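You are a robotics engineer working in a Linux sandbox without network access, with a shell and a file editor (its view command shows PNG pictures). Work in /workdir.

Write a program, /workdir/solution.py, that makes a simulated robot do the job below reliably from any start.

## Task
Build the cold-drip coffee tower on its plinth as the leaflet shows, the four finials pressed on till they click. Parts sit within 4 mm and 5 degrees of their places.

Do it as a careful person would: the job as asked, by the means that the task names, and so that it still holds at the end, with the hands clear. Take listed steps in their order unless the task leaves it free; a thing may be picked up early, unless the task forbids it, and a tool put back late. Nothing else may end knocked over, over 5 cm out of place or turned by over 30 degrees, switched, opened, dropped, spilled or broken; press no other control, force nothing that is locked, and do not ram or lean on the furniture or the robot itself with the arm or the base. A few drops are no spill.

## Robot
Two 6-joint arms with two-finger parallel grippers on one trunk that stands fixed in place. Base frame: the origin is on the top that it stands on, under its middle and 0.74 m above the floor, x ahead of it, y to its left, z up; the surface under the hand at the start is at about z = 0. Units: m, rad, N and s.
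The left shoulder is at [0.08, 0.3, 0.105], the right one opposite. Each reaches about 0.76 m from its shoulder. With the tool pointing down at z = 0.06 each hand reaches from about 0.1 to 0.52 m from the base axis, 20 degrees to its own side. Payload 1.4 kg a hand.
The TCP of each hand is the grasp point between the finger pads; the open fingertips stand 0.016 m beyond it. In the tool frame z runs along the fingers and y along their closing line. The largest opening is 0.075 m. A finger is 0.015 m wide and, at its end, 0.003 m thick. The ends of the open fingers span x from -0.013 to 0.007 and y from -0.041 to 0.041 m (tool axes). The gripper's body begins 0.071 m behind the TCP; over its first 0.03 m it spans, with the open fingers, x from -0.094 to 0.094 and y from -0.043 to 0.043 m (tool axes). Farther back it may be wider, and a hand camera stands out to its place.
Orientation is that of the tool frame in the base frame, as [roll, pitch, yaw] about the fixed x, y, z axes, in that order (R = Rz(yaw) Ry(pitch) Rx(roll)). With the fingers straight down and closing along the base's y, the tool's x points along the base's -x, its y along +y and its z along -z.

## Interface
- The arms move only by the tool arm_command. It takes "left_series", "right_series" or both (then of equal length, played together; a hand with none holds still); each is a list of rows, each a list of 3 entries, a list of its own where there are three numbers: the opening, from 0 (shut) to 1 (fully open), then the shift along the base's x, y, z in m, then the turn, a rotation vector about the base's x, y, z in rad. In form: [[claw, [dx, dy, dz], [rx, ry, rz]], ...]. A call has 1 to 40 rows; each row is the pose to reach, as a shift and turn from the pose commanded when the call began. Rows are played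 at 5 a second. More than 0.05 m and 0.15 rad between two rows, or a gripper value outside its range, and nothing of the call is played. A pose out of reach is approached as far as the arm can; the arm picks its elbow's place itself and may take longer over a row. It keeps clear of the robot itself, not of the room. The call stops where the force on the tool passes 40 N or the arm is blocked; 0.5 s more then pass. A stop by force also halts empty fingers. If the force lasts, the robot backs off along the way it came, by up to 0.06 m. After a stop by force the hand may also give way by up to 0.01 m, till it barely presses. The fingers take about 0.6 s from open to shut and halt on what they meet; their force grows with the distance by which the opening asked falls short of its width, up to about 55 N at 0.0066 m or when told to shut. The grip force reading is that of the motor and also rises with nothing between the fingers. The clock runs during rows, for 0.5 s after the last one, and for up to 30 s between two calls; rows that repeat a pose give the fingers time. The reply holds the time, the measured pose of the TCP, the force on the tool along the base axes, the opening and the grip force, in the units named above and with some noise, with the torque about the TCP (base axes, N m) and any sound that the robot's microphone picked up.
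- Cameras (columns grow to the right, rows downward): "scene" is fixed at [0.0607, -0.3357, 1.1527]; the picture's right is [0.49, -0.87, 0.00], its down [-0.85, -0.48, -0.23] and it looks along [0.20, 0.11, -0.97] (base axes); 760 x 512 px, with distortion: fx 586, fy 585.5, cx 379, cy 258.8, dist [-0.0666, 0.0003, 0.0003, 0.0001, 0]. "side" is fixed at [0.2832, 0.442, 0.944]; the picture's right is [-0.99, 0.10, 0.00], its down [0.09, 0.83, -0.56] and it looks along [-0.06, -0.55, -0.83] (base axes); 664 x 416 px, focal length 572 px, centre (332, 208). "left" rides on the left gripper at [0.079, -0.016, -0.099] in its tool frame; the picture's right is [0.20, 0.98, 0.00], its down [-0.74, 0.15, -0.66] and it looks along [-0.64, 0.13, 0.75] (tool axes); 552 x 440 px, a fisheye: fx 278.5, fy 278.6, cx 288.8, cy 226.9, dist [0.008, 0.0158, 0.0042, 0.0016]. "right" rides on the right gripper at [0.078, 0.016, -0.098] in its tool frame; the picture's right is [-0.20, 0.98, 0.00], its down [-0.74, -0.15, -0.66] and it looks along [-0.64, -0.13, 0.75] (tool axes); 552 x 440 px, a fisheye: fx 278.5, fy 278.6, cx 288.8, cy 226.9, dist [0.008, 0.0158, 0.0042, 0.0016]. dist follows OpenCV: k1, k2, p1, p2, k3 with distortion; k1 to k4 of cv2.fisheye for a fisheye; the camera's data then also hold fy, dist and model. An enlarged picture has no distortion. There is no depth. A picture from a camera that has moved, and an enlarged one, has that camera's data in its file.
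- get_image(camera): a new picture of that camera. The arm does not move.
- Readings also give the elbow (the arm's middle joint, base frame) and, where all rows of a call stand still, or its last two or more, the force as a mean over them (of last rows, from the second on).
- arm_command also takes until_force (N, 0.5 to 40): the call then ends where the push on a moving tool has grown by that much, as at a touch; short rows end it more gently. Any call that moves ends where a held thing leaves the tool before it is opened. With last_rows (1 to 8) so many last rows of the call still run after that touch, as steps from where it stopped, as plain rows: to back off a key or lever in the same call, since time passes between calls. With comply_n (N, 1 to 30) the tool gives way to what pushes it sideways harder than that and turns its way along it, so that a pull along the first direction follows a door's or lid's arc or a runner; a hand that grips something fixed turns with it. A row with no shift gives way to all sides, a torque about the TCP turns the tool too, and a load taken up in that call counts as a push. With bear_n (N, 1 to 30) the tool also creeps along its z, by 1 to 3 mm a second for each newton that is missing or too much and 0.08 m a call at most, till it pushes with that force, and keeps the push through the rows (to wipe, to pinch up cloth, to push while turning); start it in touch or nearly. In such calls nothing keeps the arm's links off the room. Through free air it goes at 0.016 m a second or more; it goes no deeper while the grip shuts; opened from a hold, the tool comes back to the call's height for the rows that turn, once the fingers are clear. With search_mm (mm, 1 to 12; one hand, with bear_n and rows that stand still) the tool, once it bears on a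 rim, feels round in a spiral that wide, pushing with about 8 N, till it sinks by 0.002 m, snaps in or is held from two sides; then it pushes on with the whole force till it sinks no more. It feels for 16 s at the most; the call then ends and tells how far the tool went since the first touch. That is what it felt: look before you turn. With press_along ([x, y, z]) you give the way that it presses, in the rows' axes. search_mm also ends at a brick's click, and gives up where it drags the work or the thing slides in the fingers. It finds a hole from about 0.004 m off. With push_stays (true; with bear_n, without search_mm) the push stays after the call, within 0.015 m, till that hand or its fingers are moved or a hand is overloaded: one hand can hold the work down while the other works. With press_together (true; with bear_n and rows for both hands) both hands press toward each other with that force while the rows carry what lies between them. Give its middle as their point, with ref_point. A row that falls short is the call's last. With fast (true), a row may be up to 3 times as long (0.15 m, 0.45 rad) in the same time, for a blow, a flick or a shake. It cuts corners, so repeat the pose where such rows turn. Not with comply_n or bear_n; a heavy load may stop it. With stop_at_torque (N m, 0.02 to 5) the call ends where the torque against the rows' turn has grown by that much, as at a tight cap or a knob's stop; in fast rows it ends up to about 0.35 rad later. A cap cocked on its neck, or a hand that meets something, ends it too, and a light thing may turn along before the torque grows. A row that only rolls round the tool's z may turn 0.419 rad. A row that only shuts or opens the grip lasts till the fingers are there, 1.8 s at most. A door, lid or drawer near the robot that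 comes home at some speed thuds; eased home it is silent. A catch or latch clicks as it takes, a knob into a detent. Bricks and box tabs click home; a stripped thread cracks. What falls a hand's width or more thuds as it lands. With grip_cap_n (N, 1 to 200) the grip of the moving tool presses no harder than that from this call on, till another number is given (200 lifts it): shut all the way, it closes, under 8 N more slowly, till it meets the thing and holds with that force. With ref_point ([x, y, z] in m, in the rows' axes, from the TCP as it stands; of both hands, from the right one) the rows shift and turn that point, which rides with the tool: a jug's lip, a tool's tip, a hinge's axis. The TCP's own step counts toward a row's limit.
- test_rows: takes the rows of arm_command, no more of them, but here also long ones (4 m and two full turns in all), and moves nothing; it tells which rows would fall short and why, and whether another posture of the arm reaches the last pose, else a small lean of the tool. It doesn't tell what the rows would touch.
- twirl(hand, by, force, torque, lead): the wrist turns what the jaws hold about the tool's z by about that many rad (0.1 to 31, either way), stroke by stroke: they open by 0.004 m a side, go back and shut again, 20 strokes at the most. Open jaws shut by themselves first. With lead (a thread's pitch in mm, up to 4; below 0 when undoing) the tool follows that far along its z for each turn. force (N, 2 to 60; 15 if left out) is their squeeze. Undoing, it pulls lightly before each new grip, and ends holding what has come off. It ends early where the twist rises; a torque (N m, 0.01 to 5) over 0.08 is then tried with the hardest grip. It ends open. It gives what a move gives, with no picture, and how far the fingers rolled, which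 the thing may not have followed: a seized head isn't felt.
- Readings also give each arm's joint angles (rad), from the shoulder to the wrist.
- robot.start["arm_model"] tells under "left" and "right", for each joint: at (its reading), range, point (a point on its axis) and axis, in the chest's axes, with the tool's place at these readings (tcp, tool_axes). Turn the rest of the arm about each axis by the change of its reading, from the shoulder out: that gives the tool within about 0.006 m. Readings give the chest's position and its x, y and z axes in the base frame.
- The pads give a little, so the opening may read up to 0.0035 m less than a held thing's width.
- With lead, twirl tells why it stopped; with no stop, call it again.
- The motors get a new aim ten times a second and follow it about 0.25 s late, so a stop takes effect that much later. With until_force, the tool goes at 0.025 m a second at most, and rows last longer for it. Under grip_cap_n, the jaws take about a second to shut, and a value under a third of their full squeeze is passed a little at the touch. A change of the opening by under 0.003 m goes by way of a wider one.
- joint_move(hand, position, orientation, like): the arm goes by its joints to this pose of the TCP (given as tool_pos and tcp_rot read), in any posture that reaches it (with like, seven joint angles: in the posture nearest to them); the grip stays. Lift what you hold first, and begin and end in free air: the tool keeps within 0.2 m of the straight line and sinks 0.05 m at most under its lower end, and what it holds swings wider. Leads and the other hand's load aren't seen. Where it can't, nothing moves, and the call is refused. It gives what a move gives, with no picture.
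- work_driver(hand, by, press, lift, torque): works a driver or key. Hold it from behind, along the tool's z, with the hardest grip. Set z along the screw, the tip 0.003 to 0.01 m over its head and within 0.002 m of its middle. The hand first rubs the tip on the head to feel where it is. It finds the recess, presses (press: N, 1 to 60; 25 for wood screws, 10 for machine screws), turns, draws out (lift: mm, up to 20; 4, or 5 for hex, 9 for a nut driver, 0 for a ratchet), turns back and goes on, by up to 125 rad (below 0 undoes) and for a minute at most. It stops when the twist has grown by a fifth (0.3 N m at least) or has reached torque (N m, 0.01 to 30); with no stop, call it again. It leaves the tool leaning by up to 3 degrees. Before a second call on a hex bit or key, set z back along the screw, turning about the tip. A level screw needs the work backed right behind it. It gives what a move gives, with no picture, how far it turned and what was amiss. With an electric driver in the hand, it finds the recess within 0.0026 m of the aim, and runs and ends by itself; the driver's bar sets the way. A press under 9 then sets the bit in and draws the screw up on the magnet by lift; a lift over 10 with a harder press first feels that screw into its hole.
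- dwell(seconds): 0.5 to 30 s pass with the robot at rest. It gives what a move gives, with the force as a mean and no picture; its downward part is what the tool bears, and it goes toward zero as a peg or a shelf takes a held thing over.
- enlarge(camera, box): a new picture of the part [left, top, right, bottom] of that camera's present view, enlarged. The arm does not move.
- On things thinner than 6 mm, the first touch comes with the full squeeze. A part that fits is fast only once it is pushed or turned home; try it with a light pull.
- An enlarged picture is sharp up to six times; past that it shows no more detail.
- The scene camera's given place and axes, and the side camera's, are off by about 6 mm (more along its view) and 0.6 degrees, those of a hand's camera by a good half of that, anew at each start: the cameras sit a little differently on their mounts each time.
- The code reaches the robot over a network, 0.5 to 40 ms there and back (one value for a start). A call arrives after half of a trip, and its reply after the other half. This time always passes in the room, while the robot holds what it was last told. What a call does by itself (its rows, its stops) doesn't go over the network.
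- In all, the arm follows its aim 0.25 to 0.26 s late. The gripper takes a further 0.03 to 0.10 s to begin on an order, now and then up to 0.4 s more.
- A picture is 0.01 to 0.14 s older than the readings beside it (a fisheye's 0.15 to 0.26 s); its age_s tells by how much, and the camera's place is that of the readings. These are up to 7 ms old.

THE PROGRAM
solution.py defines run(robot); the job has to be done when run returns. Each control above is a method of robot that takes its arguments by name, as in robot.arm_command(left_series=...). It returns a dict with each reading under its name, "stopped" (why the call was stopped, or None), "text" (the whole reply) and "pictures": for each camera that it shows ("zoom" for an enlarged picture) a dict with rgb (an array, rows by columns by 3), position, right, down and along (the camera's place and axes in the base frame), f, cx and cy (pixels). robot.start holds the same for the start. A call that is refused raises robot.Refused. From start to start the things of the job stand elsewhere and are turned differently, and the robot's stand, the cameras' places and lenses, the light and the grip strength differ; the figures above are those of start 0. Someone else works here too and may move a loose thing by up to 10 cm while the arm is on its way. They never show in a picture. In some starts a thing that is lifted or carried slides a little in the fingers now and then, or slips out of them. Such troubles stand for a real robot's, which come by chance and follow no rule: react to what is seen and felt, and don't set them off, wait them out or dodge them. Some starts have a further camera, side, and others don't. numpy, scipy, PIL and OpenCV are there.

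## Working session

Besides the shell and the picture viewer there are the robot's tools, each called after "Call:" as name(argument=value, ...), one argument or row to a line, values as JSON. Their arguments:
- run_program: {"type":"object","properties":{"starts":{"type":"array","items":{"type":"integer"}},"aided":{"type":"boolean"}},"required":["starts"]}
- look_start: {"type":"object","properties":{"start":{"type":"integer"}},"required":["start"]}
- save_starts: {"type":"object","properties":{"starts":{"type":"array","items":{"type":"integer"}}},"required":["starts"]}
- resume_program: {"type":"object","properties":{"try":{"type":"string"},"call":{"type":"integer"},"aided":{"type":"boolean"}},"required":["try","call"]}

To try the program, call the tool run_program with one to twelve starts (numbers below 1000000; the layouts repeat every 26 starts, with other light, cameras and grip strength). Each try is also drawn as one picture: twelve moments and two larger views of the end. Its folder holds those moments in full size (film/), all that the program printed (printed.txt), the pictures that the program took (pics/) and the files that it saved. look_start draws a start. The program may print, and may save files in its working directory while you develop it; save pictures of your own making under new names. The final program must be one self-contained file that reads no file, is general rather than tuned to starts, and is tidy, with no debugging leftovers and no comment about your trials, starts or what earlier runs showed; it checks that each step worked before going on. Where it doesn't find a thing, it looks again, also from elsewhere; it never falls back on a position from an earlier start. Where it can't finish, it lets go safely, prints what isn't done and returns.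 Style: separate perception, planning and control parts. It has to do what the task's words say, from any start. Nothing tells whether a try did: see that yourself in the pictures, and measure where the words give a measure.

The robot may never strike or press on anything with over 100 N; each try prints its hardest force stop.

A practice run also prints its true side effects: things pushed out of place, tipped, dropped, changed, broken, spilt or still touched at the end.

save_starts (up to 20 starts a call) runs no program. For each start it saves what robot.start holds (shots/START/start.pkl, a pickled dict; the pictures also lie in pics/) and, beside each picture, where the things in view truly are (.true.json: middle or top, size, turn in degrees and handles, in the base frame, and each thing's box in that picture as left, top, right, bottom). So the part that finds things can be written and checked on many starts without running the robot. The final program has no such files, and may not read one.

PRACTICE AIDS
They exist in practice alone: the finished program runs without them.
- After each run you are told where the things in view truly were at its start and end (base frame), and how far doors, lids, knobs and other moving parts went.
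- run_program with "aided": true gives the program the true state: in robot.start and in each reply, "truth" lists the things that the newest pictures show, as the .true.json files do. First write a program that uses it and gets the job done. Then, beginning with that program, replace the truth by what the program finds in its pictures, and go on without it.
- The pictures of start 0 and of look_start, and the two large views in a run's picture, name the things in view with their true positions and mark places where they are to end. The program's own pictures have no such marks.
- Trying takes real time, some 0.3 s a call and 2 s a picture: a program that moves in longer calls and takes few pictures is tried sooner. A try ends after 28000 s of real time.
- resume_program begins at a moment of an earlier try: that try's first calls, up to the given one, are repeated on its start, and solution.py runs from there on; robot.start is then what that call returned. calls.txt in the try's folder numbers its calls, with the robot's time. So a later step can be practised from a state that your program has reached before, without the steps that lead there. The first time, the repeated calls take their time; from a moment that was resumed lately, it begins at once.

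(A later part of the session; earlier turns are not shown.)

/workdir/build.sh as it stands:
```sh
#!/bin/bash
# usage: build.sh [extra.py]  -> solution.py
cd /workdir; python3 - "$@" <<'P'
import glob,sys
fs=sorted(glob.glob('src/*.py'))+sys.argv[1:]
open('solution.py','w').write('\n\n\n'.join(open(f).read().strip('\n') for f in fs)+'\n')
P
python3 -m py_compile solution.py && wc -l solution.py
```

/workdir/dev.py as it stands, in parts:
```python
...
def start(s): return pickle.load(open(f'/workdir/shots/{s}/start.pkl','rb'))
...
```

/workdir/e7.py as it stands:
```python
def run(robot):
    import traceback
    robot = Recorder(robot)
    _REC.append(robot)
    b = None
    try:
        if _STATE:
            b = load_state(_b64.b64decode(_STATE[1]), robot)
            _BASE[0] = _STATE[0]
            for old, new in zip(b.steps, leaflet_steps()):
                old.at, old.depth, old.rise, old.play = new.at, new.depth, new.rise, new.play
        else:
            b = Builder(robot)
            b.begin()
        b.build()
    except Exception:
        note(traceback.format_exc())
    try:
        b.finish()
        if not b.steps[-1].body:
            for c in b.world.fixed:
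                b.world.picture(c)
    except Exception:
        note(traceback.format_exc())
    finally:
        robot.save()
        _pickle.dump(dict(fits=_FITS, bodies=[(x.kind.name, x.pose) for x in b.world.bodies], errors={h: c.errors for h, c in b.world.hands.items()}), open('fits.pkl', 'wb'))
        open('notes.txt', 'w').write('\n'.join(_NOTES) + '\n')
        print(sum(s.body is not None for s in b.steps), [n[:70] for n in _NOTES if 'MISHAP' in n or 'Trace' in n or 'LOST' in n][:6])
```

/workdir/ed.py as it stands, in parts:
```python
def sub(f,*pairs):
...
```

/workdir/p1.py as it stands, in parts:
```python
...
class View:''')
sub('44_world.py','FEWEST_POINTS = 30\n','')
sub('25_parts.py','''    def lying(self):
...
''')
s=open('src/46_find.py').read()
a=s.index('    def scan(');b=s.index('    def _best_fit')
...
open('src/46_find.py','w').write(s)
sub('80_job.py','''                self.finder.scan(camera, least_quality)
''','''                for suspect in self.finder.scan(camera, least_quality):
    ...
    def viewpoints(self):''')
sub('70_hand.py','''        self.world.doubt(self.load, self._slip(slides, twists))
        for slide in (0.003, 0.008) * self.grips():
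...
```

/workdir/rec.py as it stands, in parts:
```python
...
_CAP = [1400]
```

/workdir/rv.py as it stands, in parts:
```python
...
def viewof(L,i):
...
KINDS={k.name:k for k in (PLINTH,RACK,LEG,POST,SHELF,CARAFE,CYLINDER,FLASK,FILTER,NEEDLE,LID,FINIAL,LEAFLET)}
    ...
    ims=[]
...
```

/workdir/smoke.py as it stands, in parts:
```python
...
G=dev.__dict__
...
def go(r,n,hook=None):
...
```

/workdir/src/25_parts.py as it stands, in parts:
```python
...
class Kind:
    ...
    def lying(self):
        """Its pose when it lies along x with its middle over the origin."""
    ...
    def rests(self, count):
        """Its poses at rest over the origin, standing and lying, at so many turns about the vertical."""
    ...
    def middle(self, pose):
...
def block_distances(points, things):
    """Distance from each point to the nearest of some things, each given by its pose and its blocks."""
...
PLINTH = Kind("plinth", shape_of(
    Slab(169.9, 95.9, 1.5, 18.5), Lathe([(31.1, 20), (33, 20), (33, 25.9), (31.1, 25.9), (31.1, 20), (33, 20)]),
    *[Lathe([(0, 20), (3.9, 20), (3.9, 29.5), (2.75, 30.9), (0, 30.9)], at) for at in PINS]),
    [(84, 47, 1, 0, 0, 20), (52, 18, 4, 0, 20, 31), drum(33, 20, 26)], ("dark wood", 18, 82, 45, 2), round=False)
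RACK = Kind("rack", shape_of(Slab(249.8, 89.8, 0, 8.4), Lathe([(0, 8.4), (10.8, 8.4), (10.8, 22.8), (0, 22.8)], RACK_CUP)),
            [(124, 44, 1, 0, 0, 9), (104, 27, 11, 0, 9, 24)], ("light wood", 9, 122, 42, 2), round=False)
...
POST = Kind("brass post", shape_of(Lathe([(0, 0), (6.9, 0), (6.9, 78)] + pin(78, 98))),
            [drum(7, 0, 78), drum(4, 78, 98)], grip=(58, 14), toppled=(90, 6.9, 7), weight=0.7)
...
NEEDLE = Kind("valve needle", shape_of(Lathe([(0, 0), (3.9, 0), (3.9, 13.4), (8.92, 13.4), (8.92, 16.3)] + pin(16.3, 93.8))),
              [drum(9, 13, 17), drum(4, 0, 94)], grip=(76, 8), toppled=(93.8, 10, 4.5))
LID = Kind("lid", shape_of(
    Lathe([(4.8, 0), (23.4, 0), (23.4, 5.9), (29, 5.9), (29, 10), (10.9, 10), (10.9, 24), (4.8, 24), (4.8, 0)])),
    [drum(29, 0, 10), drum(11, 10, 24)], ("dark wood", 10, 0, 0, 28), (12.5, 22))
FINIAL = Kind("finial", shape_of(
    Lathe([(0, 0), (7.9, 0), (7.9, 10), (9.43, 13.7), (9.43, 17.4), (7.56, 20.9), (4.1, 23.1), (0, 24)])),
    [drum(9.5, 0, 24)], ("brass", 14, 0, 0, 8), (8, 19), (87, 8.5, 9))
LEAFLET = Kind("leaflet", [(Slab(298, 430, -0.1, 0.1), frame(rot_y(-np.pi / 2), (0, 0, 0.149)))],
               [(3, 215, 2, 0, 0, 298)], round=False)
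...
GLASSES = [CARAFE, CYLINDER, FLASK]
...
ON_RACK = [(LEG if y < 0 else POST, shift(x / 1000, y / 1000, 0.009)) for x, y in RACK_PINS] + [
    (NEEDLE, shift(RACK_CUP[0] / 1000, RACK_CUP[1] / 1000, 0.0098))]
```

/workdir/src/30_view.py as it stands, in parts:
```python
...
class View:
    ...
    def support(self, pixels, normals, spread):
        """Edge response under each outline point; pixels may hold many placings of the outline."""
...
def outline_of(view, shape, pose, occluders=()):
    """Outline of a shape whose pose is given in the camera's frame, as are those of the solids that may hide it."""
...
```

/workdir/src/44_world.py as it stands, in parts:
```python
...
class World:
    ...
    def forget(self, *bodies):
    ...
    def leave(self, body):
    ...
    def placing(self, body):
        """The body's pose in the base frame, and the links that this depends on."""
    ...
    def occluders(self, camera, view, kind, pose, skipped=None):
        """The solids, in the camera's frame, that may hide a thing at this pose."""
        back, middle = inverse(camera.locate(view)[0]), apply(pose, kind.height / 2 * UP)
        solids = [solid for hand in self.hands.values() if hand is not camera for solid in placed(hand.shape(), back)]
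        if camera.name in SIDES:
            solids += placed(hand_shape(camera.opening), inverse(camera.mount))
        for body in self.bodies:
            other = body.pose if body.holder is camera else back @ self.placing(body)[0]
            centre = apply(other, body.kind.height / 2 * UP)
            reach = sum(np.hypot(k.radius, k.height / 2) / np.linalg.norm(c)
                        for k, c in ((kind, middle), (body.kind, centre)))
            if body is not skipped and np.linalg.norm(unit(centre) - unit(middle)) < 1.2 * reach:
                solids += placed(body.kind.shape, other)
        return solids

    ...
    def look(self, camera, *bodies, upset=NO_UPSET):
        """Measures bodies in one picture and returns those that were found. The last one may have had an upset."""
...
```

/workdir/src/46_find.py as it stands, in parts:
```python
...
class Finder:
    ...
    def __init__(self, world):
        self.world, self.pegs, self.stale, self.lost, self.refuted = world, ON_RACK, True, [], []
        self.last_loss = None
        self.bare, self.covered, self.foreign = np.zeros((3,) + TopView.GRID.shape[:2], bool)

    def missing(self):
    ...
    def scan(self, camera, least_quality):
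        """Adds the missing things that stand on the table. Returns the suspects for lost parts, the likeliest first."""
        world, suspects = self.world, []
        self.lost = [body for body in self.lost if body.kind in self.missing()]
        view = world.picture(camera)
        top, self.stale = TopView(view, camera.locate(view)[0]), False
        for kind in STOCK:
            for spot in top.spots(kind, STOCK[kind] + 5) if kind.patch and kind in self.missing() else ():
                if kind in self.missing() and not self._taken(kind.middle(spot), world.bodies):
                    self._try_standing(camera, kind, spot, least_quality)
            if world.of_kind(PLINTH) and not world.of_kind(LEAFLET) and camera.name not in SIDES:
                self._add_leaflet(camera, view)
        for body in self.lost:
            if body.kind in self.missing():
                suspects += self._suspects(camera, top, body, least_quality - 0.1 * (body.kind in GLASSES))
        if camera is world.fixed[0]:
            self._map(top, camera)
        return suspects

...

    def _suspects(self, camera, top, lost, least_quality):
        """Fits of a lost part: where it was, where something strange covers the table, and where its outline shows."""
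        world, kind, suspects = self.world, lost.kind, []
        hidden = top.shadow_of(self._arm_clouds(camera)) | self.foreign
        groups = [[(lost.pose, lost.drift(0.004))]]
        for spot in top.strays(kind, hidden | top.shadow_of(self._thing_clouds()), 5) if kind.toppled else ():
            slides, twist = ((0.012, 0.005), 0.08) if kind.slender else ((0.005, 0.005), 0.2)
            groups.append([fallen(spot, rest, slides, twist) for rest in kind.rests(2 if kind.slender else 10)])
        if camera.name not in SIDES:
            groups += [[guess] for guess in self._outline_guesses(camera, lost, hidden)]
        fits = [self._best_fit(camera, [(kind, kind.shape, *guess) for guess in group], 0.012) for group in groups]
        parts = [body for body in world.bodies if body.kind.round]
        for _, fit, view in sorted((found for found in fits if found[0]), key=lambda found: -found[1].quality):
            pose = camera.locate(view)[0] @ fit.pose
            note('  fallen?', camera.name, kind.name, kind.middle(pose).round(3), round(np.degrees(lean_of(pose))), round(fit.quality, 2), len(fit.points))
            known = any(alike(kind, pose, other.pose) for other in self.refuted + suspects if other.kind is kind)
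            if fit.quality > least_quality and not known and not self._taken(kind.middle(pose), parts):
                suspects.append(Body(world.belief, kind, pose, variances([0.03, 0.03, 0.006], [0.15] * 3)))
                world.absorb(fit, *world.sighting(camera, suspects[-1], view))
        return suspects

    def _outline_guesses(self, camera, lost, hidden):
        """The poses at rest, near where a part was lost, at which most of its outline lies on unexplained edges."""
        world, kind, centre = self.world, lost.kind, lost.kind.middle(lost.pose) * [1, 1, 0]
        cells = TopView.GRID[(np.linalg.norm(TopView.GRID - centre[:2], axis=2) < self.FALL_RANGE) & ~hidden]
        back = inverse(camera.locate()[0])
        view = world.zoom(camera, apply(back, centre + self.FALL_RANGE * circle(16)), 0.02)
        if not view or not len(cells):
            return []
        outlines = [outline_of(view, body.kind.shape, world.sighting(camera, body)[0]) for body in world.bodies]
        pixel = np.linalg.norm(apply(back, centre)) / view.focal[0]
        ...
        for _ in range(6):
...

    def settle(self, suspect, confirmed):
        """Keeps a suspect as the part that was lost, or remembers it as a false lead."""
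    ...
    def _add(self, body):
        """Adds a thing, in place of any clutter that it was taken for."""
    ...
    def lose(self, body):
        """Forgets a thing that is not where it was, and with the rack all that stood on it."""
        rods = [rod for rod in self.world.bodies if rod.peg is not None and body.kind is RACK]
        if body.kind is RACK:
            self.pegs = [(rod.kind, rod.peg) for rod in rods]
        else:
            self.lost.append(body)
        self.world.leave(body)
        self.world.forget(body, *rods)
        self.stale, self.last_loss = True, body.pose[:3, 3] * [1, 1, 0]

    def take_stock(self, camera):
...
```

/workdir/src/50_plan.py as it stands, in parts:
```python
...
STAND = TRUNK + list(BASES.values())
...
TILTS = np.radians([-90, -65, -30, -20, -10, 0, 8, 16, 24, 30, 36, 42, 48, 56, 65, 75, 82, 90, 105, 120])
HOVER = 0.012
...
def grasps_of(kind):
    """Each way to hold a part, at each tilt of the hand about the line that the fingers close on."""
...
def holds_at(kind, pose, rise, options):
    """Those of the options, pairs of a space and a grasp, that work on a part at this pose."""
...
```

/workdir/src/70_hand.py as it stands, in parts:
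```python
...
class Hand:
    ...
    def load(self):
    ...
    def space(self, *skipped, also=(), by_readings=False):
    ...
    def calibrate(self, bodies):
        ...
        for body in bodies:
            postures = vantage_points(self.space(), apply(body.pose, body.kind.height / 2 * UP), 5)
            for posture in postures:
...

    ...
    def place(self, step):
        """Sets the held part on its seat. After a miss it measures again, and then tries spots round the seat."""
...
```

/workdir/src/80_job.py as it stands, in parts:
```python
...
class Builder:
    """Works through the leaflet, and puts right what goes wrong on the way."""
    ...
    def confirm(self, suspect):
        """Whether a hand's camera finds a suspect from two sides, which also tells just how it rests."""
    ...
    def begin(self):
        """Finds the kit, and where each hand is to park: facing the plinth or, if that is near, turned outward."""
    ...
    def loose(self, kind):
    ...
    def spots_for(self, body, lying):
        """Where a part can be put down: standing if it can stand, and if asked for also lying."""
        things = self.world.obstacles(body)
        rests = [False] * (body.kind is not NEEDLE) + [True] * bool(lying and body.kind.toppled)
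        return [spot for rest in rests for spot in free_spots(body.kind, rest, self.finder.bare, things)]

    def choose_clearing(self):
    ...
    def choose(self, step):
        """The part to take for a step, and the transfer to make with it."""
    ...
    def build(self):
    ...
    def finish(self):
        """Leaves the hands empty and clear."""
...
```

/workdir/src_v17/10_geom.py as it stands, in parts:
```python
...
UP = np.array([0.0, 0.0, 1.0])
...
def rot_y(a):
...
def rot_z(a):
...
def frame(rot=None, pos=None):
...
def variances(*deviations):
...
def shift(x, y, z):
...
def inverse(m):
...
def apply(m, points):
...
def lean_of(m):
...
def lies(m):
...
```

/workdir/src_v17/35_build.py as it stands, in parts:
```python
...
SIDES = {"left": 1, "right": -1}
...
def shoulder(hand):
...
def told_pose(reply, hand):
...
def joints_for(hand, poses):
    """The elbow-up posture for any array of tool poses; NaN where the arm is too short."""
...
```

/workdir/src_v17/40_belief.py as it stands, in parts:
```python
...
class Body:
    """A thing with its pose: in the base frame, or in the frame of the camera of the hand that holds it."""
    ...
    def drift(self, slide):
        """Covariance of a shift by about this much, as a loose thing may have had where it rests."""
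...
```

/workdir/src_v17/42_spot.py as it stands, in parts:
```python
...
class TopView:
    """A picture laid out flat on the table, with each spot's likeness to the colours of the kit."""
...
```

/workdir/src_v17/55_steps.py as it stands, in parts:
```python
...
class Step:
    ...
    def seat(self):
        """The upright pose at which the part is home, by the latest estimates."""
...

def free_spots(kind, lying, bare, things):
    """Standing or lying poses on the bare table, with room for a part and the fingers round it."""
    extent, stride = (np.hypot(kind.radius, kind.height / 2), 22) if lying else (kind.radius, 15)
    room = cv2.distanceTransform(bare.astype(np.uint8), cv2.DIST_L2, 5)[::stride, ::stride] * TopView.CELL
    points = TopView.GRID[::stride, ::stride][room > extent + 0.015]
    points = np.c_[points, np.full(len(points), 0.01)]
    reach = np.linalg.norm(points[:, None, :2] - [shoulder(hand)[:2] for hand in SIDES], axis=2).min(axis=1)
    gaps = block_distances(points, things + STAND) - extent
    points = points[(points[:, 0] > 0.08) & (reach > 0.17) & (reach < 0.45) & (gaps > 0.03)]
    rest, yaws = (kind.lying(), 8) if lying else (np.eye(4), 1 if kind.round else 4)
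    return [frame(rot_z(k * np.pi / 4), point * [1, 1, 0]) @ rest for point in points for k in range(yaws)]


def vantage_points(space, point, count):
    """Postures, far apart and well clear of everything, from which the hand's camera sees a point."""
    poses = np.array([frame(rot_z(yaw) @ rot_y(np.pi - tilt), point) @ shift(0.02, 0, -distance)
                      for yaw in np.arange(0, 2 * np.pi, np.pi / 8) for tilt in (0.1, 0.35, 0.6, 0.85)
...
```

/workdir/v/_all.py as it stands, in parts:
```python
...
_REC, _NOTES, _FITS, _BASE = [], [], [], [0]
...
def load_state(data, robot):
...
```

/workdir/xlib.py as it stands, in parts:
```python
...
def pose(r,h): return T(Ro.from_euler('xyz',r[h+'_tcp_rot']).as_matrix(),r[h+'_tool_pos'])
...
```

```bash
cd /workdir && cat > p2.py <<'E'
from ed import sub
sub('44_world.py','apply(pose, kind.height / 2 * UP)','kind.middle(pose)','apply(other, body.kind.height / 2 * UP)','body.kind.middle(other)')
sub('70_hand.py','apply(body.pose, body.kind.height / 2 * UP)','body.kind.middle(body.pose)')
sub('46_find.py','''        self.world.leave(body)
        self.world.forget(body, *rods)
        self.stale, self.last_loss = True, body.pose[:3, 3] * [1, 1, 0]
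''','''        self.world.forget(body, *rods)
''','''        if body.kind is RACK:
            self.pegs = [(rod.kind, rod.peg) for rod in rods]
        else:
            self.lost.append(body)
''','''        self.stale, self.last_loss = True, body.kind.middle(self.world.placing(body)[0]) * [1, 1, 0]
        if body.kind is RACK:
            self.pegs = [(rod.kind, rod.peg) for rod in rods]
        else:
            self.lost[body] = self.last_loss
''','world, ON_RACK, True, [], []','world, ON_RACK, True, {}, []',
'self.lost = [body for body in self.lost if body.kind in self.missing()]','self.lost = {body: place for body, place in self.lost.items() if body.kind in self.missing()}',
'''        for body in self.lost:
            if body.kind in self.missing():
                suspects += self._suspects(camera, top, body, least_quality - 0.1 * (body.kind in GLASSES))
''','''        for body, place in self.lost.items():
            if body.kind in self.missing() and not body.holder and world.look(camera, body, upset=body.drift(0.004)):
                self._add(body)
            if body.kind in self.missing():
                suspects += self._suspects(camera, top, body.kind, place, least_quality - 0.1 * (body.kind in GLASSES))
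''','''    def _suspects(self, camera, top, lost, least_quality):
        """Fits of a lost part: where it was, where something strange covers the table, and where its outline shows."""
        world, kind, suspects = self.world, lost.kind, []
''','''    def _suspects(self, camera, top, kind, place, least_quality):
        """Fits of a fallen part: where something strange covers the table, and where its outline shows near a place."""
        world, groups, suspects = self.world, [], []
''','''        groups = [[(lost.pose, lost.drift(0.004))]]
''','','self._outline_guesses(camera, lost, hidden)','self._outline_guesses(camera, kind, place, hidden)',
'''    def _outline_guesses(self, camera, lost, hidden):
        """The poses at rest, near where a part was lost, at which most of its outline lies on unexplained edges."""
        world, kind, centre = self.world, lost.kind, lost.kind.middle(lost.pose) * [1, 1, 0]
''','''    def _outline_guesses(self, camera, kind, centre, hidden):
        """The poses at rest round a centre at which most of a part's outline lies on unexplained edges."""
        world = self.world
''')
E
python3 p2.py && cat > m4.py <<'E'
from rv import *
class R: pass
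for d in pickle.load(open('v/drops.pkl','rb'))[int(sys.argv[1])::2]:
    s=d['s'];L=load(17,s);b=load_state(open(sorted(glob.glob(f'runs/017_start{s}/state_*'))[0],'rb').read(),R())
    kind=KINDS[d['kind']];w=b.world;f=b.finder;f.refuted=[];log=L['log'];res=[]
    for cam in w.fixed[:1]:
        i=next((j for j in range(d['c']-1,min(d['c']+40,len(log))) if log[j]['name']=='get_image' and log[j]['args']['camera']==cam.name),None)
        r=[l['r'] for l in log[:i] if 'left_tool_pos' in l['r']][-1]
        for h in SIDES: w.hands[h].joints=joints_for(h,told_pose(r,h))
        T=[t for t in log[i]['r']['truth']]
        w.bodies=[x for x in w.bodies if x.kind in(PLINTH,RACK,LEAFLET,FINIAL) or any(np.linalg.norm(x.kind.middle(x.pose)-t['centre'])<.012 for t in T if t['centre']!=d['t']['centre'])]
        w.zoom=lambda *a:viewof(L,i)
        v=viewof(L,i);top=TopView(v,cam.pose);t=time.time();n0=len(sys.modules['dev']._NOTES)
        S=f._suspects(cam,top,kind,d['loss']*[1,1,0],.3)
        N=sys.modules['dev']._NOTES[n0:]
        ok=[k for k,x in enumerate(S) if np.linalg.norm(kind.middle(x.pose)-d['t']['centre'])<.016 and abs(np.degrees(lean_of(x.pose))-d['t']['tilt'])<20]
        res.append('rank %s of %d  %s'%(ok[:1],len(S),[n.split()[-3:-1] for n in N[:2]]))
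    print(s,d['c'],d['kind'][-6:],d['t']['tilt'],d['t']['centre'][2],*res,'%.1fs'%(time.time()-t),flush=True)
E
(python3 m4.py 0 > v/o1.txt 2>&1 &  python3 m4.py 1 > v/o2.txt 2>&1; wait); sort v/o1.txt v/o2.txt | tr -d "'" | cut -c1-120
```

```text
70 362 linder 0 0.053 rank [0] of 8  [[4, 0.74], [14, 0.49]] 10.9s
70 92 en leg 104 0.016 rank [] of 10  [[99, 0.72], [82, 0.67]] 6.5s
72 529 needle 98 0.01 rank [0] of 8  [[94, 0.65], [89, 0.57]] 5.9s
72 573 s post 0 0.049 rank [] of 10  [[14, 0.84], [7, 0.8]] 6.3s
72 93 en leg 0 0.053 rank [2] of 9  [[90, 0.69], [89, 0.62]] 6.5s
73 154 en leg 0 0.053 rank [0] of 9  [[5, 0.76], [10, 0.76]] 6.5s
73 285  flask 0 0.036 rank [0] of 2  [[5, 0.47], [10, 0.47]] 13.1s
73 361 s post 0 0.058 rank [3] of 6  [[3, 0.76], [3, 0.74]] 7.3s
73 579 lid 0 0.012 rank [0] of 2  [[2, 0.89], [1, 0.88]] 1.1s
73 94 s post 0 0.049 rank [0] of 8  [[5, 0.68], [5, 0.67]] 6.5s
74 185  flask 90 0.029 rank [0] of 4  [[86, 0.43], [86, 0.43]] 12.5s
74 261 needle 94 0.007 rank [0] of 9  [[95, 0.76], [95, 0.75]] 4.6s
75 240 linder 0 0.033 rank [0] of 6  [[3, 0.68], [1, 0.66]] 10.5s
75 310 shelf 0 0.036 rank [0] of 2  [[6, 0.9], [9, 0.42]] 2.3s
75 464 en leg 90 0.009 rank [1] of 10  [[94, 0.76], [95, 0.75]] 6.6s
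75 544 needle 94 0.007 rank [3] of 10  [[103, 0.68], [88, 0.64]] 5.8s
75 96 s post 90 0.007 rank [0] of 8  [[84, 0.84], [84, 0.84]] 6.6s
76 170 carafe 26 0.04 rank [0] of 5  [[18, 0.85], [16, 0.82]] 9.4s
76 98 needle 94 0.007 rank [0] of 8  [[91, 0.6], [91, 0.6]] 6.1s
77 274 s post 90 0.007 rank [1] of 9  [[4, 0.81], [90, 0.71]] 6.1s
77 402 filter 0 0.03 rank [0] of 6  [[2, 0.8], [2, 0.76]] 9.7s
77 474 needle 94 0.007 rank [0] of 9  [[97, 0.7], [96, 0.61]] 5.7s
77 550 carafe 0 0.051 rank [0] of 5  [[3, 0.92], [9, 0.68]] 8.5s
77 87 s post 90 0.007 rank [0] of 8  [[90, 0.8], [88, 0.74]] 6.4s
80 277 filter 0 0.056 rank [0] of 8  [[2, 0.79], [132, 0.59]] 9.4s
80 93 s post 0 0.058 rank [1] of 9  [[24, 0.74], [3, 0.72]] 6.4s
84 223 carafe 0 0.031 rank [0] of 5  [[2, 0.93], [2, 0.93]] 9.2s
84 293 needle 94 0.007 rank [0] of 7  [[95, 0.71], [82, 0.63]] 5.7s
84 389 lid 143 0.016 rank [] of 5  [[10, 0.61], [11, 0.54]] 1.0s
84 587 shelf 0 0.036 rank [0] of 4  [[5, 0.89], [14, 0.36]] 2.1s
84 682 en leg 0 0.053 rank [4] of 9  [[99, 0.84], [90, 0.56]] 6.1s
84 95 s post 90 0.007 rank [0] of 9  [[85, 0.72], [88, 0.69]] 5.4s
94 190 en leg 0 0.053 rank [0] of 9  [[0, 0.74], [0, 0.73]] 6.5s
94 410 s post 75 0.019 rank [0] of 8  [[94, 0.78], [86, 0.77]] 6.4s
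94 650 s post 0 0.058 rank [0] of 9  [[1, 0.71], [91, 0.6]] 6.1s
94 89  flask 90 0.029 rank [] of 6  [[22, 0.75], [14, 0.69]] 12.7s
95 284 carafe 90 0.028 rank [1] of 6  [[20, 0.62], [89, 0.56]] 8.9s
95 386 en leg 90 0.009 rank [0] of 10  [[94, 0.76], [94, 0.75]] 6.2s
95 502 s post 81 0.023 rank [] of 7  [[93, 0.74], [85, 0.63]] 6.6s
95 614 filter 0 0.03 rank [0] of 11  [[3, 0.83], [97, 0.49]] 9.6s
95 95 s post 0 0.058 rank [] of 8  [[89, 0.62], [85, 0.61]] 5.9s
```

```bash
cd /workdir && cat > m5.py <<'E'
from rv import *
import types
class R: pass
for d in pickle.load(open('v/drops.pkl','rb'))[int(sys.argv[1])::2]:
    s=d['s'];kind=KINDS[d['kind']];t=d['t']
    if t['tilt']<10 and not kind.slender or kind is LID: continue
    b=load_state(open(sorted(glob.glob(f'runs/017_start{s}/state_*'))[0],'rb').read(),R());w=b.world
    n=max(i for i,x in enumerate(b.steps) if x.kind is kind)
    for st in b.steps[1:n]:
        x=b.loose(st.kind)[0];x.pose=st.seat();x.seated=True;x.peg=None;st.body=x
    x=b.loose(kind)[0];x.peg=None
    # axis direction from the recorded fit is not known: try both ends
    out=[]
    L=load(17,s)
    for flip in (0,np.pi) if t['tilt']>10 else (0,):
        v=viewof(L,next(j for j in range(d['c']-1,d['c']+40) if L['log'][j]['name']=='get_image'));back=inverse(w.fixed[0].pose)
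        best=None
        for a in np.arange(0,np.pi,np.pi/36)+flip:
            p=frame(rot_z(a)@rot_y(np.radians(t['tilt'])),t['centre'])@shift(0,0,-kind.height/2)
            l=outline_of(v,kind.shape,back@p);sc=v.support(l.pixels,l.normals,2).mean()
            if not best or sc>best[0]: best=sc,p
        x.pose=best[1];t0=time.time()
        try:
            body,tr=b.choose(b.steps[n]);out.append('%.2f%s'%(tr.score,'' if tr.direct else '>'))
        except Stuck: out.append('NONE')
    print(s,d['c'],d['kind'][-6:],t['tilt'],t['centre'],*out,'%.0fs'%(time.time()-t0),flush=True)
E
(python3 m5.py 0 > v/o1.txt 2>&1 &  python3 m5.py 1 > v/o2.txt 2>&1; wait); sort v/o1.txt v/o2.txt | tr -d "'" | cut -c1-120
```

```text
70 92 en leg 104 [0.276, 0.337, 0.016] NONE 0.16 4s
72 529 needle 98 [0.35, -0.368, 0.01] 0.52 0.20> 1s
72 573 s post 0 [0.32, -0.42, 0.049] 0.14> 4s
72 93 en leg 0 [0.324, -0.189, 0.053] 1.07 0s
73 154 en leg 0 [0.338, -0.148, 0.053] 1.05 0s
73 361 s post 0 [0.35, -0.002, 0.058] 0.99 1s
73 94 s post 0 [0.4, -0.084, 0.049] 0.98 0s
74 185  flask 90 [0.308, -0.366, 0.029] 0.27> 0.27> 3s
74 261 needle 94 [0.404, -0.15, 0.007] 0.19> 0.23> 1s
75 464 en leg 90 [0.339, -0.151, 0.009] 0.12> 0.14> 6s
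75 544 needle 94 [0.345, -0.282, 0.007] 0.52 0.20> 3s
75 96 s post 90 [0.385, -0.334, 0.007] 0.17> 0.38 0s
76 170 carafe 26 [0.341, -0.413, 0.04] 1.08 1.04 4s
76 98 needle 94 [0.333, -0.425, 0.007] 0.14> 0.64 0s
77 274 s post 90 [0.415, 0.271, 0.007] 0.13> NONE 0s
77 474 needle 94 [0.39, 0.115, 0.007] 0.19> 0.32 0s
77 87 s post 90 [0.29, 0.196, 0.007] 0.18> 0.12> 9s
80 93 s post 0 [0.412, -0.093, 0.058] 0.99 1s
84 293 needle 94 [0.19, -0.083, 0.007] 0.12> 0.45 0s
84 682 en leg 0 [0.327, 0.205, 0.053] 0.96 0s
84 95 s post 90 [0.202, 0.264, 0.007] 0.64 0.63 0s
94 190 en leg 0 [0.35, -0.04, 0.053] 1.00 1s
94 410 s post 75 [0.335, -0.072, 0.019] 0.36 0.03> 4s
94 650 s post 0 [0.403, 0.14, 0.058] 0.92 0s
94 89  flask 90 [0.292, -0.286, 0.029] 0.64 0.71 0s
95 284 carafe 90 [0.348, -0.263, 0.028] NONE 0.15> 12s
95 386 en leg 90 [0.31, -0.144, 0.009] 0.19> 0.43 0s
95 502 s post 81 [0.336, -0.223, 0.023] 0.26 0.52 0s
95 95 s post 0 [0.391, -0.185, 0.058] 0.93 0s
```

```bash
cd /workdir && grep "STEP valve" runs/017_start74/notes.txt; cat > m6.py <<'E'
from rv import *
class R: pass
for s in (74,75,84):
    b=load_state(open(sorted(glob.glob(f'runs/017_start{s}/state_*'))[0],'rb').read(),R());w=b.world
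    x=b.loose(NEEDLE)[0];S=b.spots_for(x,True);h=b.hands['right'];sp=h.space(x)
    print(s,len(S),[(round(np.degrees(t)),sum(len(holds_at(NEEDLE,shift(0,0,.015)@p,2*HOVER,[(sp,g)])) for p in S)) for t,g in zip(TILTS,grasps_of(NEEDLE))])
E
python3 m6.py
```

```text
229 STEP valve needle right 0.88 56 0.008 True 
271 STEP valve needle right 0.36 105 0.008 True LYING
74 16 [(-90, 12), (-65, 7), (-30, 0), (-20, 0), (-10, 0), (0, 0), (8, 0), (16, 0), (24, 0), (30, 0), (36, 0), (42, 0), (48, 0), (56, 0), (65, 10), (75, 13), (82, 13), (90, 14), (105, 14), (120, 12)]
75 56 [(-90, 33), (-65, 26), (-30, 0), (-20, 0), (-10, 0), (0, 0), (8, 0), (16, 0), (24, 0), (30, 0), (36, 0), (42, 0), (48, 0), (56, 0), (65, 24), (75, 39), (82, 42), (90, 43), (105, 38), (120, 33)]
84 32 [(-90, 16), (-65, 14), (-30, 0), (-20, 0), (-10, 0), (0, 0), (8, 0), (16, 0), (24, 0), (30, 0), (36, 0), (42, 0), (48, 0), (56, 0), (65, 8), (75, 11), (82, 15), (90, 18), (105, 16), (120, 16)]
```

```bash
cd /workdir && cat > p3.py <<'E'
s=open('src/50_plan.py').read()
a=s.index('def free_spots');b=s.index('def vantage_points')
s=s[:a]+'''def free_spots(kind, lying, bare, things):
    """Standing or lying poses, spread over the bare table, with room for a part and the fingers round it."""
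    extent, apart = (np.hypot(kind.radius, kind.height / 2) - 0.01, 0.07) if lying else (kind.radius, 0.04)
    room = cv2.distanceTransform(bare.astype(np.uint8), cv2.DIST_L2, 5)[::3, ::3].ravel() * TopView.CELL
    points = np.c_[TopView.GRID[::3, ::3].reshape(-1, 2), np.zeros(len(room))]
    reach = np.min([np.linalg.norm((points - shoulder(hand))[:, :2], axis=1) for hand in SIDES], axis=0)
    room = np.minimum(room + 0.015, block_distances(points + 0.01 * UP, things + STAND))
    room[(points[:, 0] < 0.08) | (reach < 0.17) | (reach > 0.45)] = 0
    chosen = []
    while room.max() > extent + 0.03:
        chosen.append(points[room.argmax()])
        room[np.linalg.norm(points - chosen[-1], axis=1) < apart] = 0
    return [frame(pos=point) @ rest for point in chosen for rest in kind.rests(8) if lies(rest) == lying]


'''+s[b:]
open('src/50_plan.py','w').write(s)
from ed import sub
sub('80_job.py','''        rests = [False] * (body.kind is not NEEDLE) + [True] * bool(lying and body.kind.toppled)
        return [spot for rest in rests for spot in free_spots(body.kind, rest, self.finder.bare, things)]
''','''        return [spot for rest in {False, lying} for spot in free_spots(body.kind, rest, self.finder.bare, things)]
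''')
E
python3 p3.py; python3 m6.py | cut -c1-30,200-; (python3 m5.py 0 > v/o1.txt 2>&1 &  python3 m5.py 1 > v/o2.txt 2>&1; wait); sort v/o1.txt v/o2.txt | tr -d "'" | cut -c1-120 | grep ">\|NONE"
```

```text
74 16 [(-90, 12), (-65, 7), (-
75 56 [(-90, 33), (-65, 26), (
84 32 [(-90, 16), (-65, 14), (
70 92 en leg 104 [0.276, 0.337, 0.016] NONE 0.16 4s
72 529 needle 98 [0.35, -0.368, 0.01] 0.52 0.20> 1s
72 573 s post 0 [0.32, -0.42, 0.049] 0.14> 4s
74 185  flask 90 [0.308, -0.366, 0.029] 0.27> 0.27> 2s
74 261 needle 94 [0.404, -0.15, 0.007] 0.19> 0.23> 1s
75 464 en leg 90 [0.339, -0.151, 0.009] 0.12> 0.14> 6s
75 544 needle 94 [0.345, -0.282, 0.007] 0.52 0.20> 2s
75 96 s post 90 [0.385, -0.334, 0.007] 0.17> 0.38 0s
76 98 needle 94 [0.333, -0.425, 0.007] 0.14> 0.64 0s
77 274 s post 90 [0.415, 0.271, 0.007] 0.13> NONE 0s
77 474 needle 94 [0.39, 0.115, 0.007] 0.19> 0.32 0s
77 87 s post 90 [0.29, 0.196, 0.007] 0.18> 0.12> 8s
84 293 needle 94 [0.19, -0.083, 0.007] 0.12> 0.45 0s
94 410 s post 75 [0.335, -0.072, 0.019] 0.36 0.03> 4s
95 284 carafe 90 [0.348, -0.263, 0.028] NONE 0.15> 12s
95 386 en leg 90 [0.31, -0.144, 0.009] 0.19> 0.43 0sTraceback (most recent call last):
  File "/workdir/p3.py", line 2, in <module>
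    a=s.index('def free_spots');b=s.index('def vantage_points')
ValueError: substring not found
```

```bash
cd /workdir && sed -i 's/50_plan.py/55_steps.py/g' p3.py && python3 p3.py; python3 m6.py | cut -c1-30,200-; (python3 m5.py 0 > v/o1.txt 2>&1 &  python3 m5.py 1 > v/o2.txt 2>&1; wait); sort v/o1.txt v/o2.txt | tr -d "'" | cut -c1-120 | grep ">\|NONE"
```

```text
74 96 [(-90, 47), (-65, 36), (
75 112 [(-90, 64), (-65, 50), ]
84 128 [(-90, 58), (-65, 52), ]
70 92 en leg 104 [0.276, 0.337, 0.016] 0.14> 0.16 7s
72 529 needle 98 [0.35, -0.368, 0.01] 0.52 0.21> 4s
72 573 s post 0 [0.32, -0.42, 0.049] 0.14> 7s
74 185  flask 90 [0.308, -0.366, 0.029] 0.29> 0.29> 6s
74 261 needle 94 [0.404, -0.15, 0.007] 0.19> 0.23> 4s
75 464 en leg 90 [0.339, -0.151, 0.009] 0.13> 0.15> 7s
75 544 needle 94 [0.345, -0.282, 0.007] 0.52 0.20> 3s
75 96 s post 90 [0.385, -0.334, 0.007] 0.18> 0.38 0s
76 98 needle 94 [0.333, -0.425, 0.007] 0.14> 0.64 0s
77 274 s post 90 [0.415, 0.271, 0.007] 0.13> NONE 1s
77 474 needle 94 [0.39, 0.115, 0.007] 0.19> 0.32 0s
77 87 s post 90 [0.29, 0.196, 0.007] 0.18> 0.12> 11s
84 293 needle 94 [0.19, -0.083, 0.007] 0.12> 0.45 0s
94 410 s post 75 [0.335, -0.072, 0.019] 0.36 0.03> 7s
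95 284 carafe 90 [0.348, -0.263, 0.028] NONE 0.15> 15s
95 386 en leg 90 [0.31, -0.144, 0.009] 0.19> 0.43 0s
```

```bash
cd /workdir && cat > final_run.py <<'E'
def run(robot):
    builder = Builder(robot)
    try:
        builder.begin()
        builder.build()
    except Exception as trouble:
        print("The job was broken off:", trouble)
    builder.finish()
    left = [step.kind.name for step in builder.steps[1:] if not step.body]
    print("Not done: " + ", ".join(left) if left else "The tower is built.")
E
python3 - <<'E'
s=open('/workdir/e7.py').read()
s=s.replace('''    b = None
''','''    b = None
    _CAP[0] = 1500
    rng = np.random.default_rng(int(robot.start['pictures']['scene']['rgb'].sum()))
    todo = {int(rng.choice([5, 5, 12, 12, 12, 19, 3, 10])), int(rng.choice([1, 6, 7, 8, 13, 15, 17, 18, 20]))}
    fetch = Builder.fetch
    def dropping(self, step):
        hand = fetch(self, step)
        if hand and self.steps.index(step) in todo:
            todo.remove(self.steps.index(step))
            robot.drop = int(rng.integers(5, 16)), hand.grasp.width
        return hand
    Builder.fetch = dropping
''')
open('/workdir/e9.py','w').write(s)
E
cat smoke.py | head -50; ./build.sh rec.py e9.py
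```

```text
from dev import *
import dev,traceback,copy
G=dev.__dict__
class Fake(FakeSurvey):
    class Refused(Exception): pass
    def __init__(s,r,n):
        super().__init__(r,n);s.aim={h:told_pose(s.start,h) for h in SIDES};s.q={h:joints_for(h,s.aim[h]) for h in SIDES};s.w={h:.075 for h in SIDES};s.t=0;s.calls=0;s.pics=0;s.log=[];s.truth=None;s.worst=(1,'')
    def reply(s):
        r={'stopped':None,'text':''}
        for h in SIDES:
            T=tool_pose(h,s.q[h]);r.update({h+'_tool_pos':T[:3,3],h+'_tcp_rot':Rotation.from_matrix(T[:3,:3]).as_euler('xyz'),h+'_grip_width':s.w[h],h+'_finger_force':0,h+'_force':0,h+'_joint angles':s.q[h]})
        return r
    def arm_command(s,grip_cap_n=None,**k):
        (key,rows),=k.items();h=key.split('_')[0];base=s.aim[h];H=s.b.hands[h];s.calls+=1;s.t+=len(rows)*.2+.5;s.log.append(0);s.b.calls=s.calls
        for o,d,r in rows:
            P=moved(base,np.r_[d,r]);st=step_between(s.aim[h],P)
            if np.linalg.norm(st[:3])>.05 or np.linalg.norm(st[3:])>.15: raise s.Refused('row too long %s'%st)
            s.aim[h]=P;a=joints_for(h,P);F=link_frames(h,a);a=a-H.arm.weight*joint_slopes(F,F[6,:3,3])[2]/H.arm.STIFFNESS;f=H.arm.friction(a);s.q[h]=np.clip(s.q[h],a-f,a+f)
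            s.w[h]=o*.075 if o>0 else H.grasp.width-.001
        r=s.reply()
        if H.load and H.load.kind is FINIAL and H.camera.tool()[2,3]>.19 and (tool_pose(h,s.q[h])@H.in_tool)[2,3]<.203+.003: r['heard']='snap'
        return r
    def joint_move(s,hand,position,orientation,like):
        s.aim[hand]=frame(Rotation.from_euler('xyz',orientation).as_matrix(),position);return s.reply()
    def test_rows(s,**k):
        assert len(list(k.values())[0])<=40
        return {'text':'every row is in reach'}
def fake_fit(view,shape,pose,cov,occ=()):
    l=outline_of(view,shape,pose,occ);rows=np.einsum('ni,nij->nj',l.normals,l.motion)*3
    return Fit(pose,rows.T@rows,np.zeros(6),.95,l.points)
def go(r,n,hook=None):
    t=time.time();R=Fake(r,n);G['_REC'][:]=[R];G['_NOTES'].clear();G['note_fit']=G['note_state']=lambda *a:None
    b=R.b=Builder(R);b.hiding_places=lambda:[];b.world.fixed=b.world.fixed[:1];G['fit_pose']=real_fit
    try:
        b.begin();print(n,'missing',[k.name for k in b.finder.missing()],'plinth',b.plinth.pose[:2,3].round(2),'%.0fs'%(time.time()-t))
        G['fit_pose']=fake_fit;b.world.clutter=[]
        for t_ in truth(n):
            k=KN.get(t_['name'])
            if k in b.finder.missing() and all(np.linalg.norm(x.pose[:2,3]-t_['centre'][:2])>.02 for x in b.world.of_kind(k)): b.world.bodies.append(Body(b.world.belief,k,tpose(t_),on_table(.002)))
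        def zoom(c,*a):
            R.pics+=1;v=copy.copy(c.lens)
            if c.name in SIDES: v.told_pose=tool_pose(c.name,c.joints)@c.told_mount
            return v
        b.world.zoom=zoom;b.finder.take_stock=lambda c:None
        if hook: hook(b,R)
        b.build()
    except Exception: print(traceback.format_exc()[-300:])
    b.finish()
    N=G['_NOTES'];print(' done',sum(s.body is not None for s in b.steps),'calls',R.calls,'pics',R.pics,'sim %.0f'%R.t,'cpu %.0f'%(time.time()-t),'noview',sum('second view False' in x for x in N))
    print('  ',' '.join('%s%s:%s/%s%s'%(x.split()[-6+1+0][:0],x.split('STEP ')[1].split()[-5 if 'True' in x else 0][0],x.split()[-4],x.split()[-3],'' if 'True' in x else '!') for x in N if 'STEP' in x))
2554 solution.py
```

```bash
cd /workdir && tail -8 smoke.py | cut -c1-200; cat > m7.py <<'E'
import sys
a=sys.argv[1:];sys.argv=sys.argv[:1]
from smoke import *
def hook(b,R):
    x=b.loose(POST)[0];b.finder.lose(x)
    s=Body(b.world.belief,POST,shift(.42,.05,0)@POST.lying(),variances([.003]*3,[.05]*3))
    b.finder.settle(s,b.confirm(s));b.finder.stale=False
    print([n for n in G['_NOTES'] if 'confirm' in n],b.finder.missing())
go(9,int(a[0]),hook)
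E
(python3 m7.py 2 > v/o1.txt 2>&1 & python3 m7.py 5 > v/o2.txt 2>&1; wait); cut -c1-260 v/o1.txt v/o2.txt
```

```text
    for x in N:
        if 'MISHAP' in x: print('  ',x[:150])
    open(f'/workdir/v/smoke{n}.txt','w').write('\n'.join(N));sys.stdout.flush()
    return b,R
real_fit=fit_pose
if __name__=='__main__':
    for r,n in SURV:
        if str(n) in sys.argv[1:]: go(r,n)
2 missing ['coffee cylinder', 'water flask', 'finial'] plinth [ 0.27 -0.31] 51s
['26   confirm brass post [True, True] [0.42  0.05  0.007] 90'] {Kind(name='finial', shape=[(<dev.Lathe object at 0x7fee25296150>, array([[1., 0., 0., 0.],
       [0., 1., 0., 0.],
       [0., 0., 1., 0.],
       [0., 0., 0., 1.]]))], blocks=array([[0.    , 0.    , 0.0095, 0.    , 0.    , 0.024 ]]), patch=('brass', 14, 0, 0, 8), grip=array([0.008, 0.019]), toppled=(87, 8.5, 9), weight=0.3, squeeze=200.0, round=True): 1}
kdir/v/_all.py", line 2290, in fetch
    body, transfer = self.choose(step)
                     ~~~~~~~~~~~^^^^^^
  File "/workdir/v/_all.py", line 2282, in choose
    raise Stuck(f"there is no way to take a {step.kind.name} to its seat")
dev.Stuck: there is no way to take a brass post to its seat

 done 12 calls 205 pics 217 sim 471 cpu 82 noview 0
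   r:1.13/8 r:1.07/24 r:1.04/16 r:1.06/24 r:1.02/24 r:0.64/8 r:1.07/24 r:0.37/24 r:1.02/30 r:1.0/36 r:1.03/30
5 missing ['finial'] plinth [ 0.27 -0.11] 17s
['26   confirm brass post [True, True] [0.42  0.05  0.007] 90'] {Kind(name='finial', shape=[(<dev.Lathe object at 0x7f590567e150>, array([[1., 0., 0., 0.],
       [0., 1., 0., 0.],
       [0., 0., 1., 0.],
       [0., 0., 0., 1.]]))], blocks=array([[0.    , 0.    , 0.0095, 0.    , 0.    , 0.024 ]]), patch=('brass', 14, 0, 0, 8), grip=array([0.008, 0.019]), toppled=(87, 8.5, 9), weight=0.3, squeeze=200.0, round=True): 1}
 done 21 calls 377 pics 389 sim 844 cpu 81 noview 0
   r:0.82/48 r:1.01/30 r:0.91/42 l:1.07/16 l:0.97/24 r:0.86/8 r:1.14/16 r:0.38/24 r:0.97/36 r:0.92/48 l:1.03/30 0:90/0.014 l:0.54/36 r:0.72/30 r:0.72/30 r:0.71/30 r:0.68/30 r:1.0/36 l:0.89/56 l:(array([/0.492,! r:0.63/42
```

```bash
cd /workdir; ./build.sh rec.py e9.py
```

```text
2554 solution.py
```

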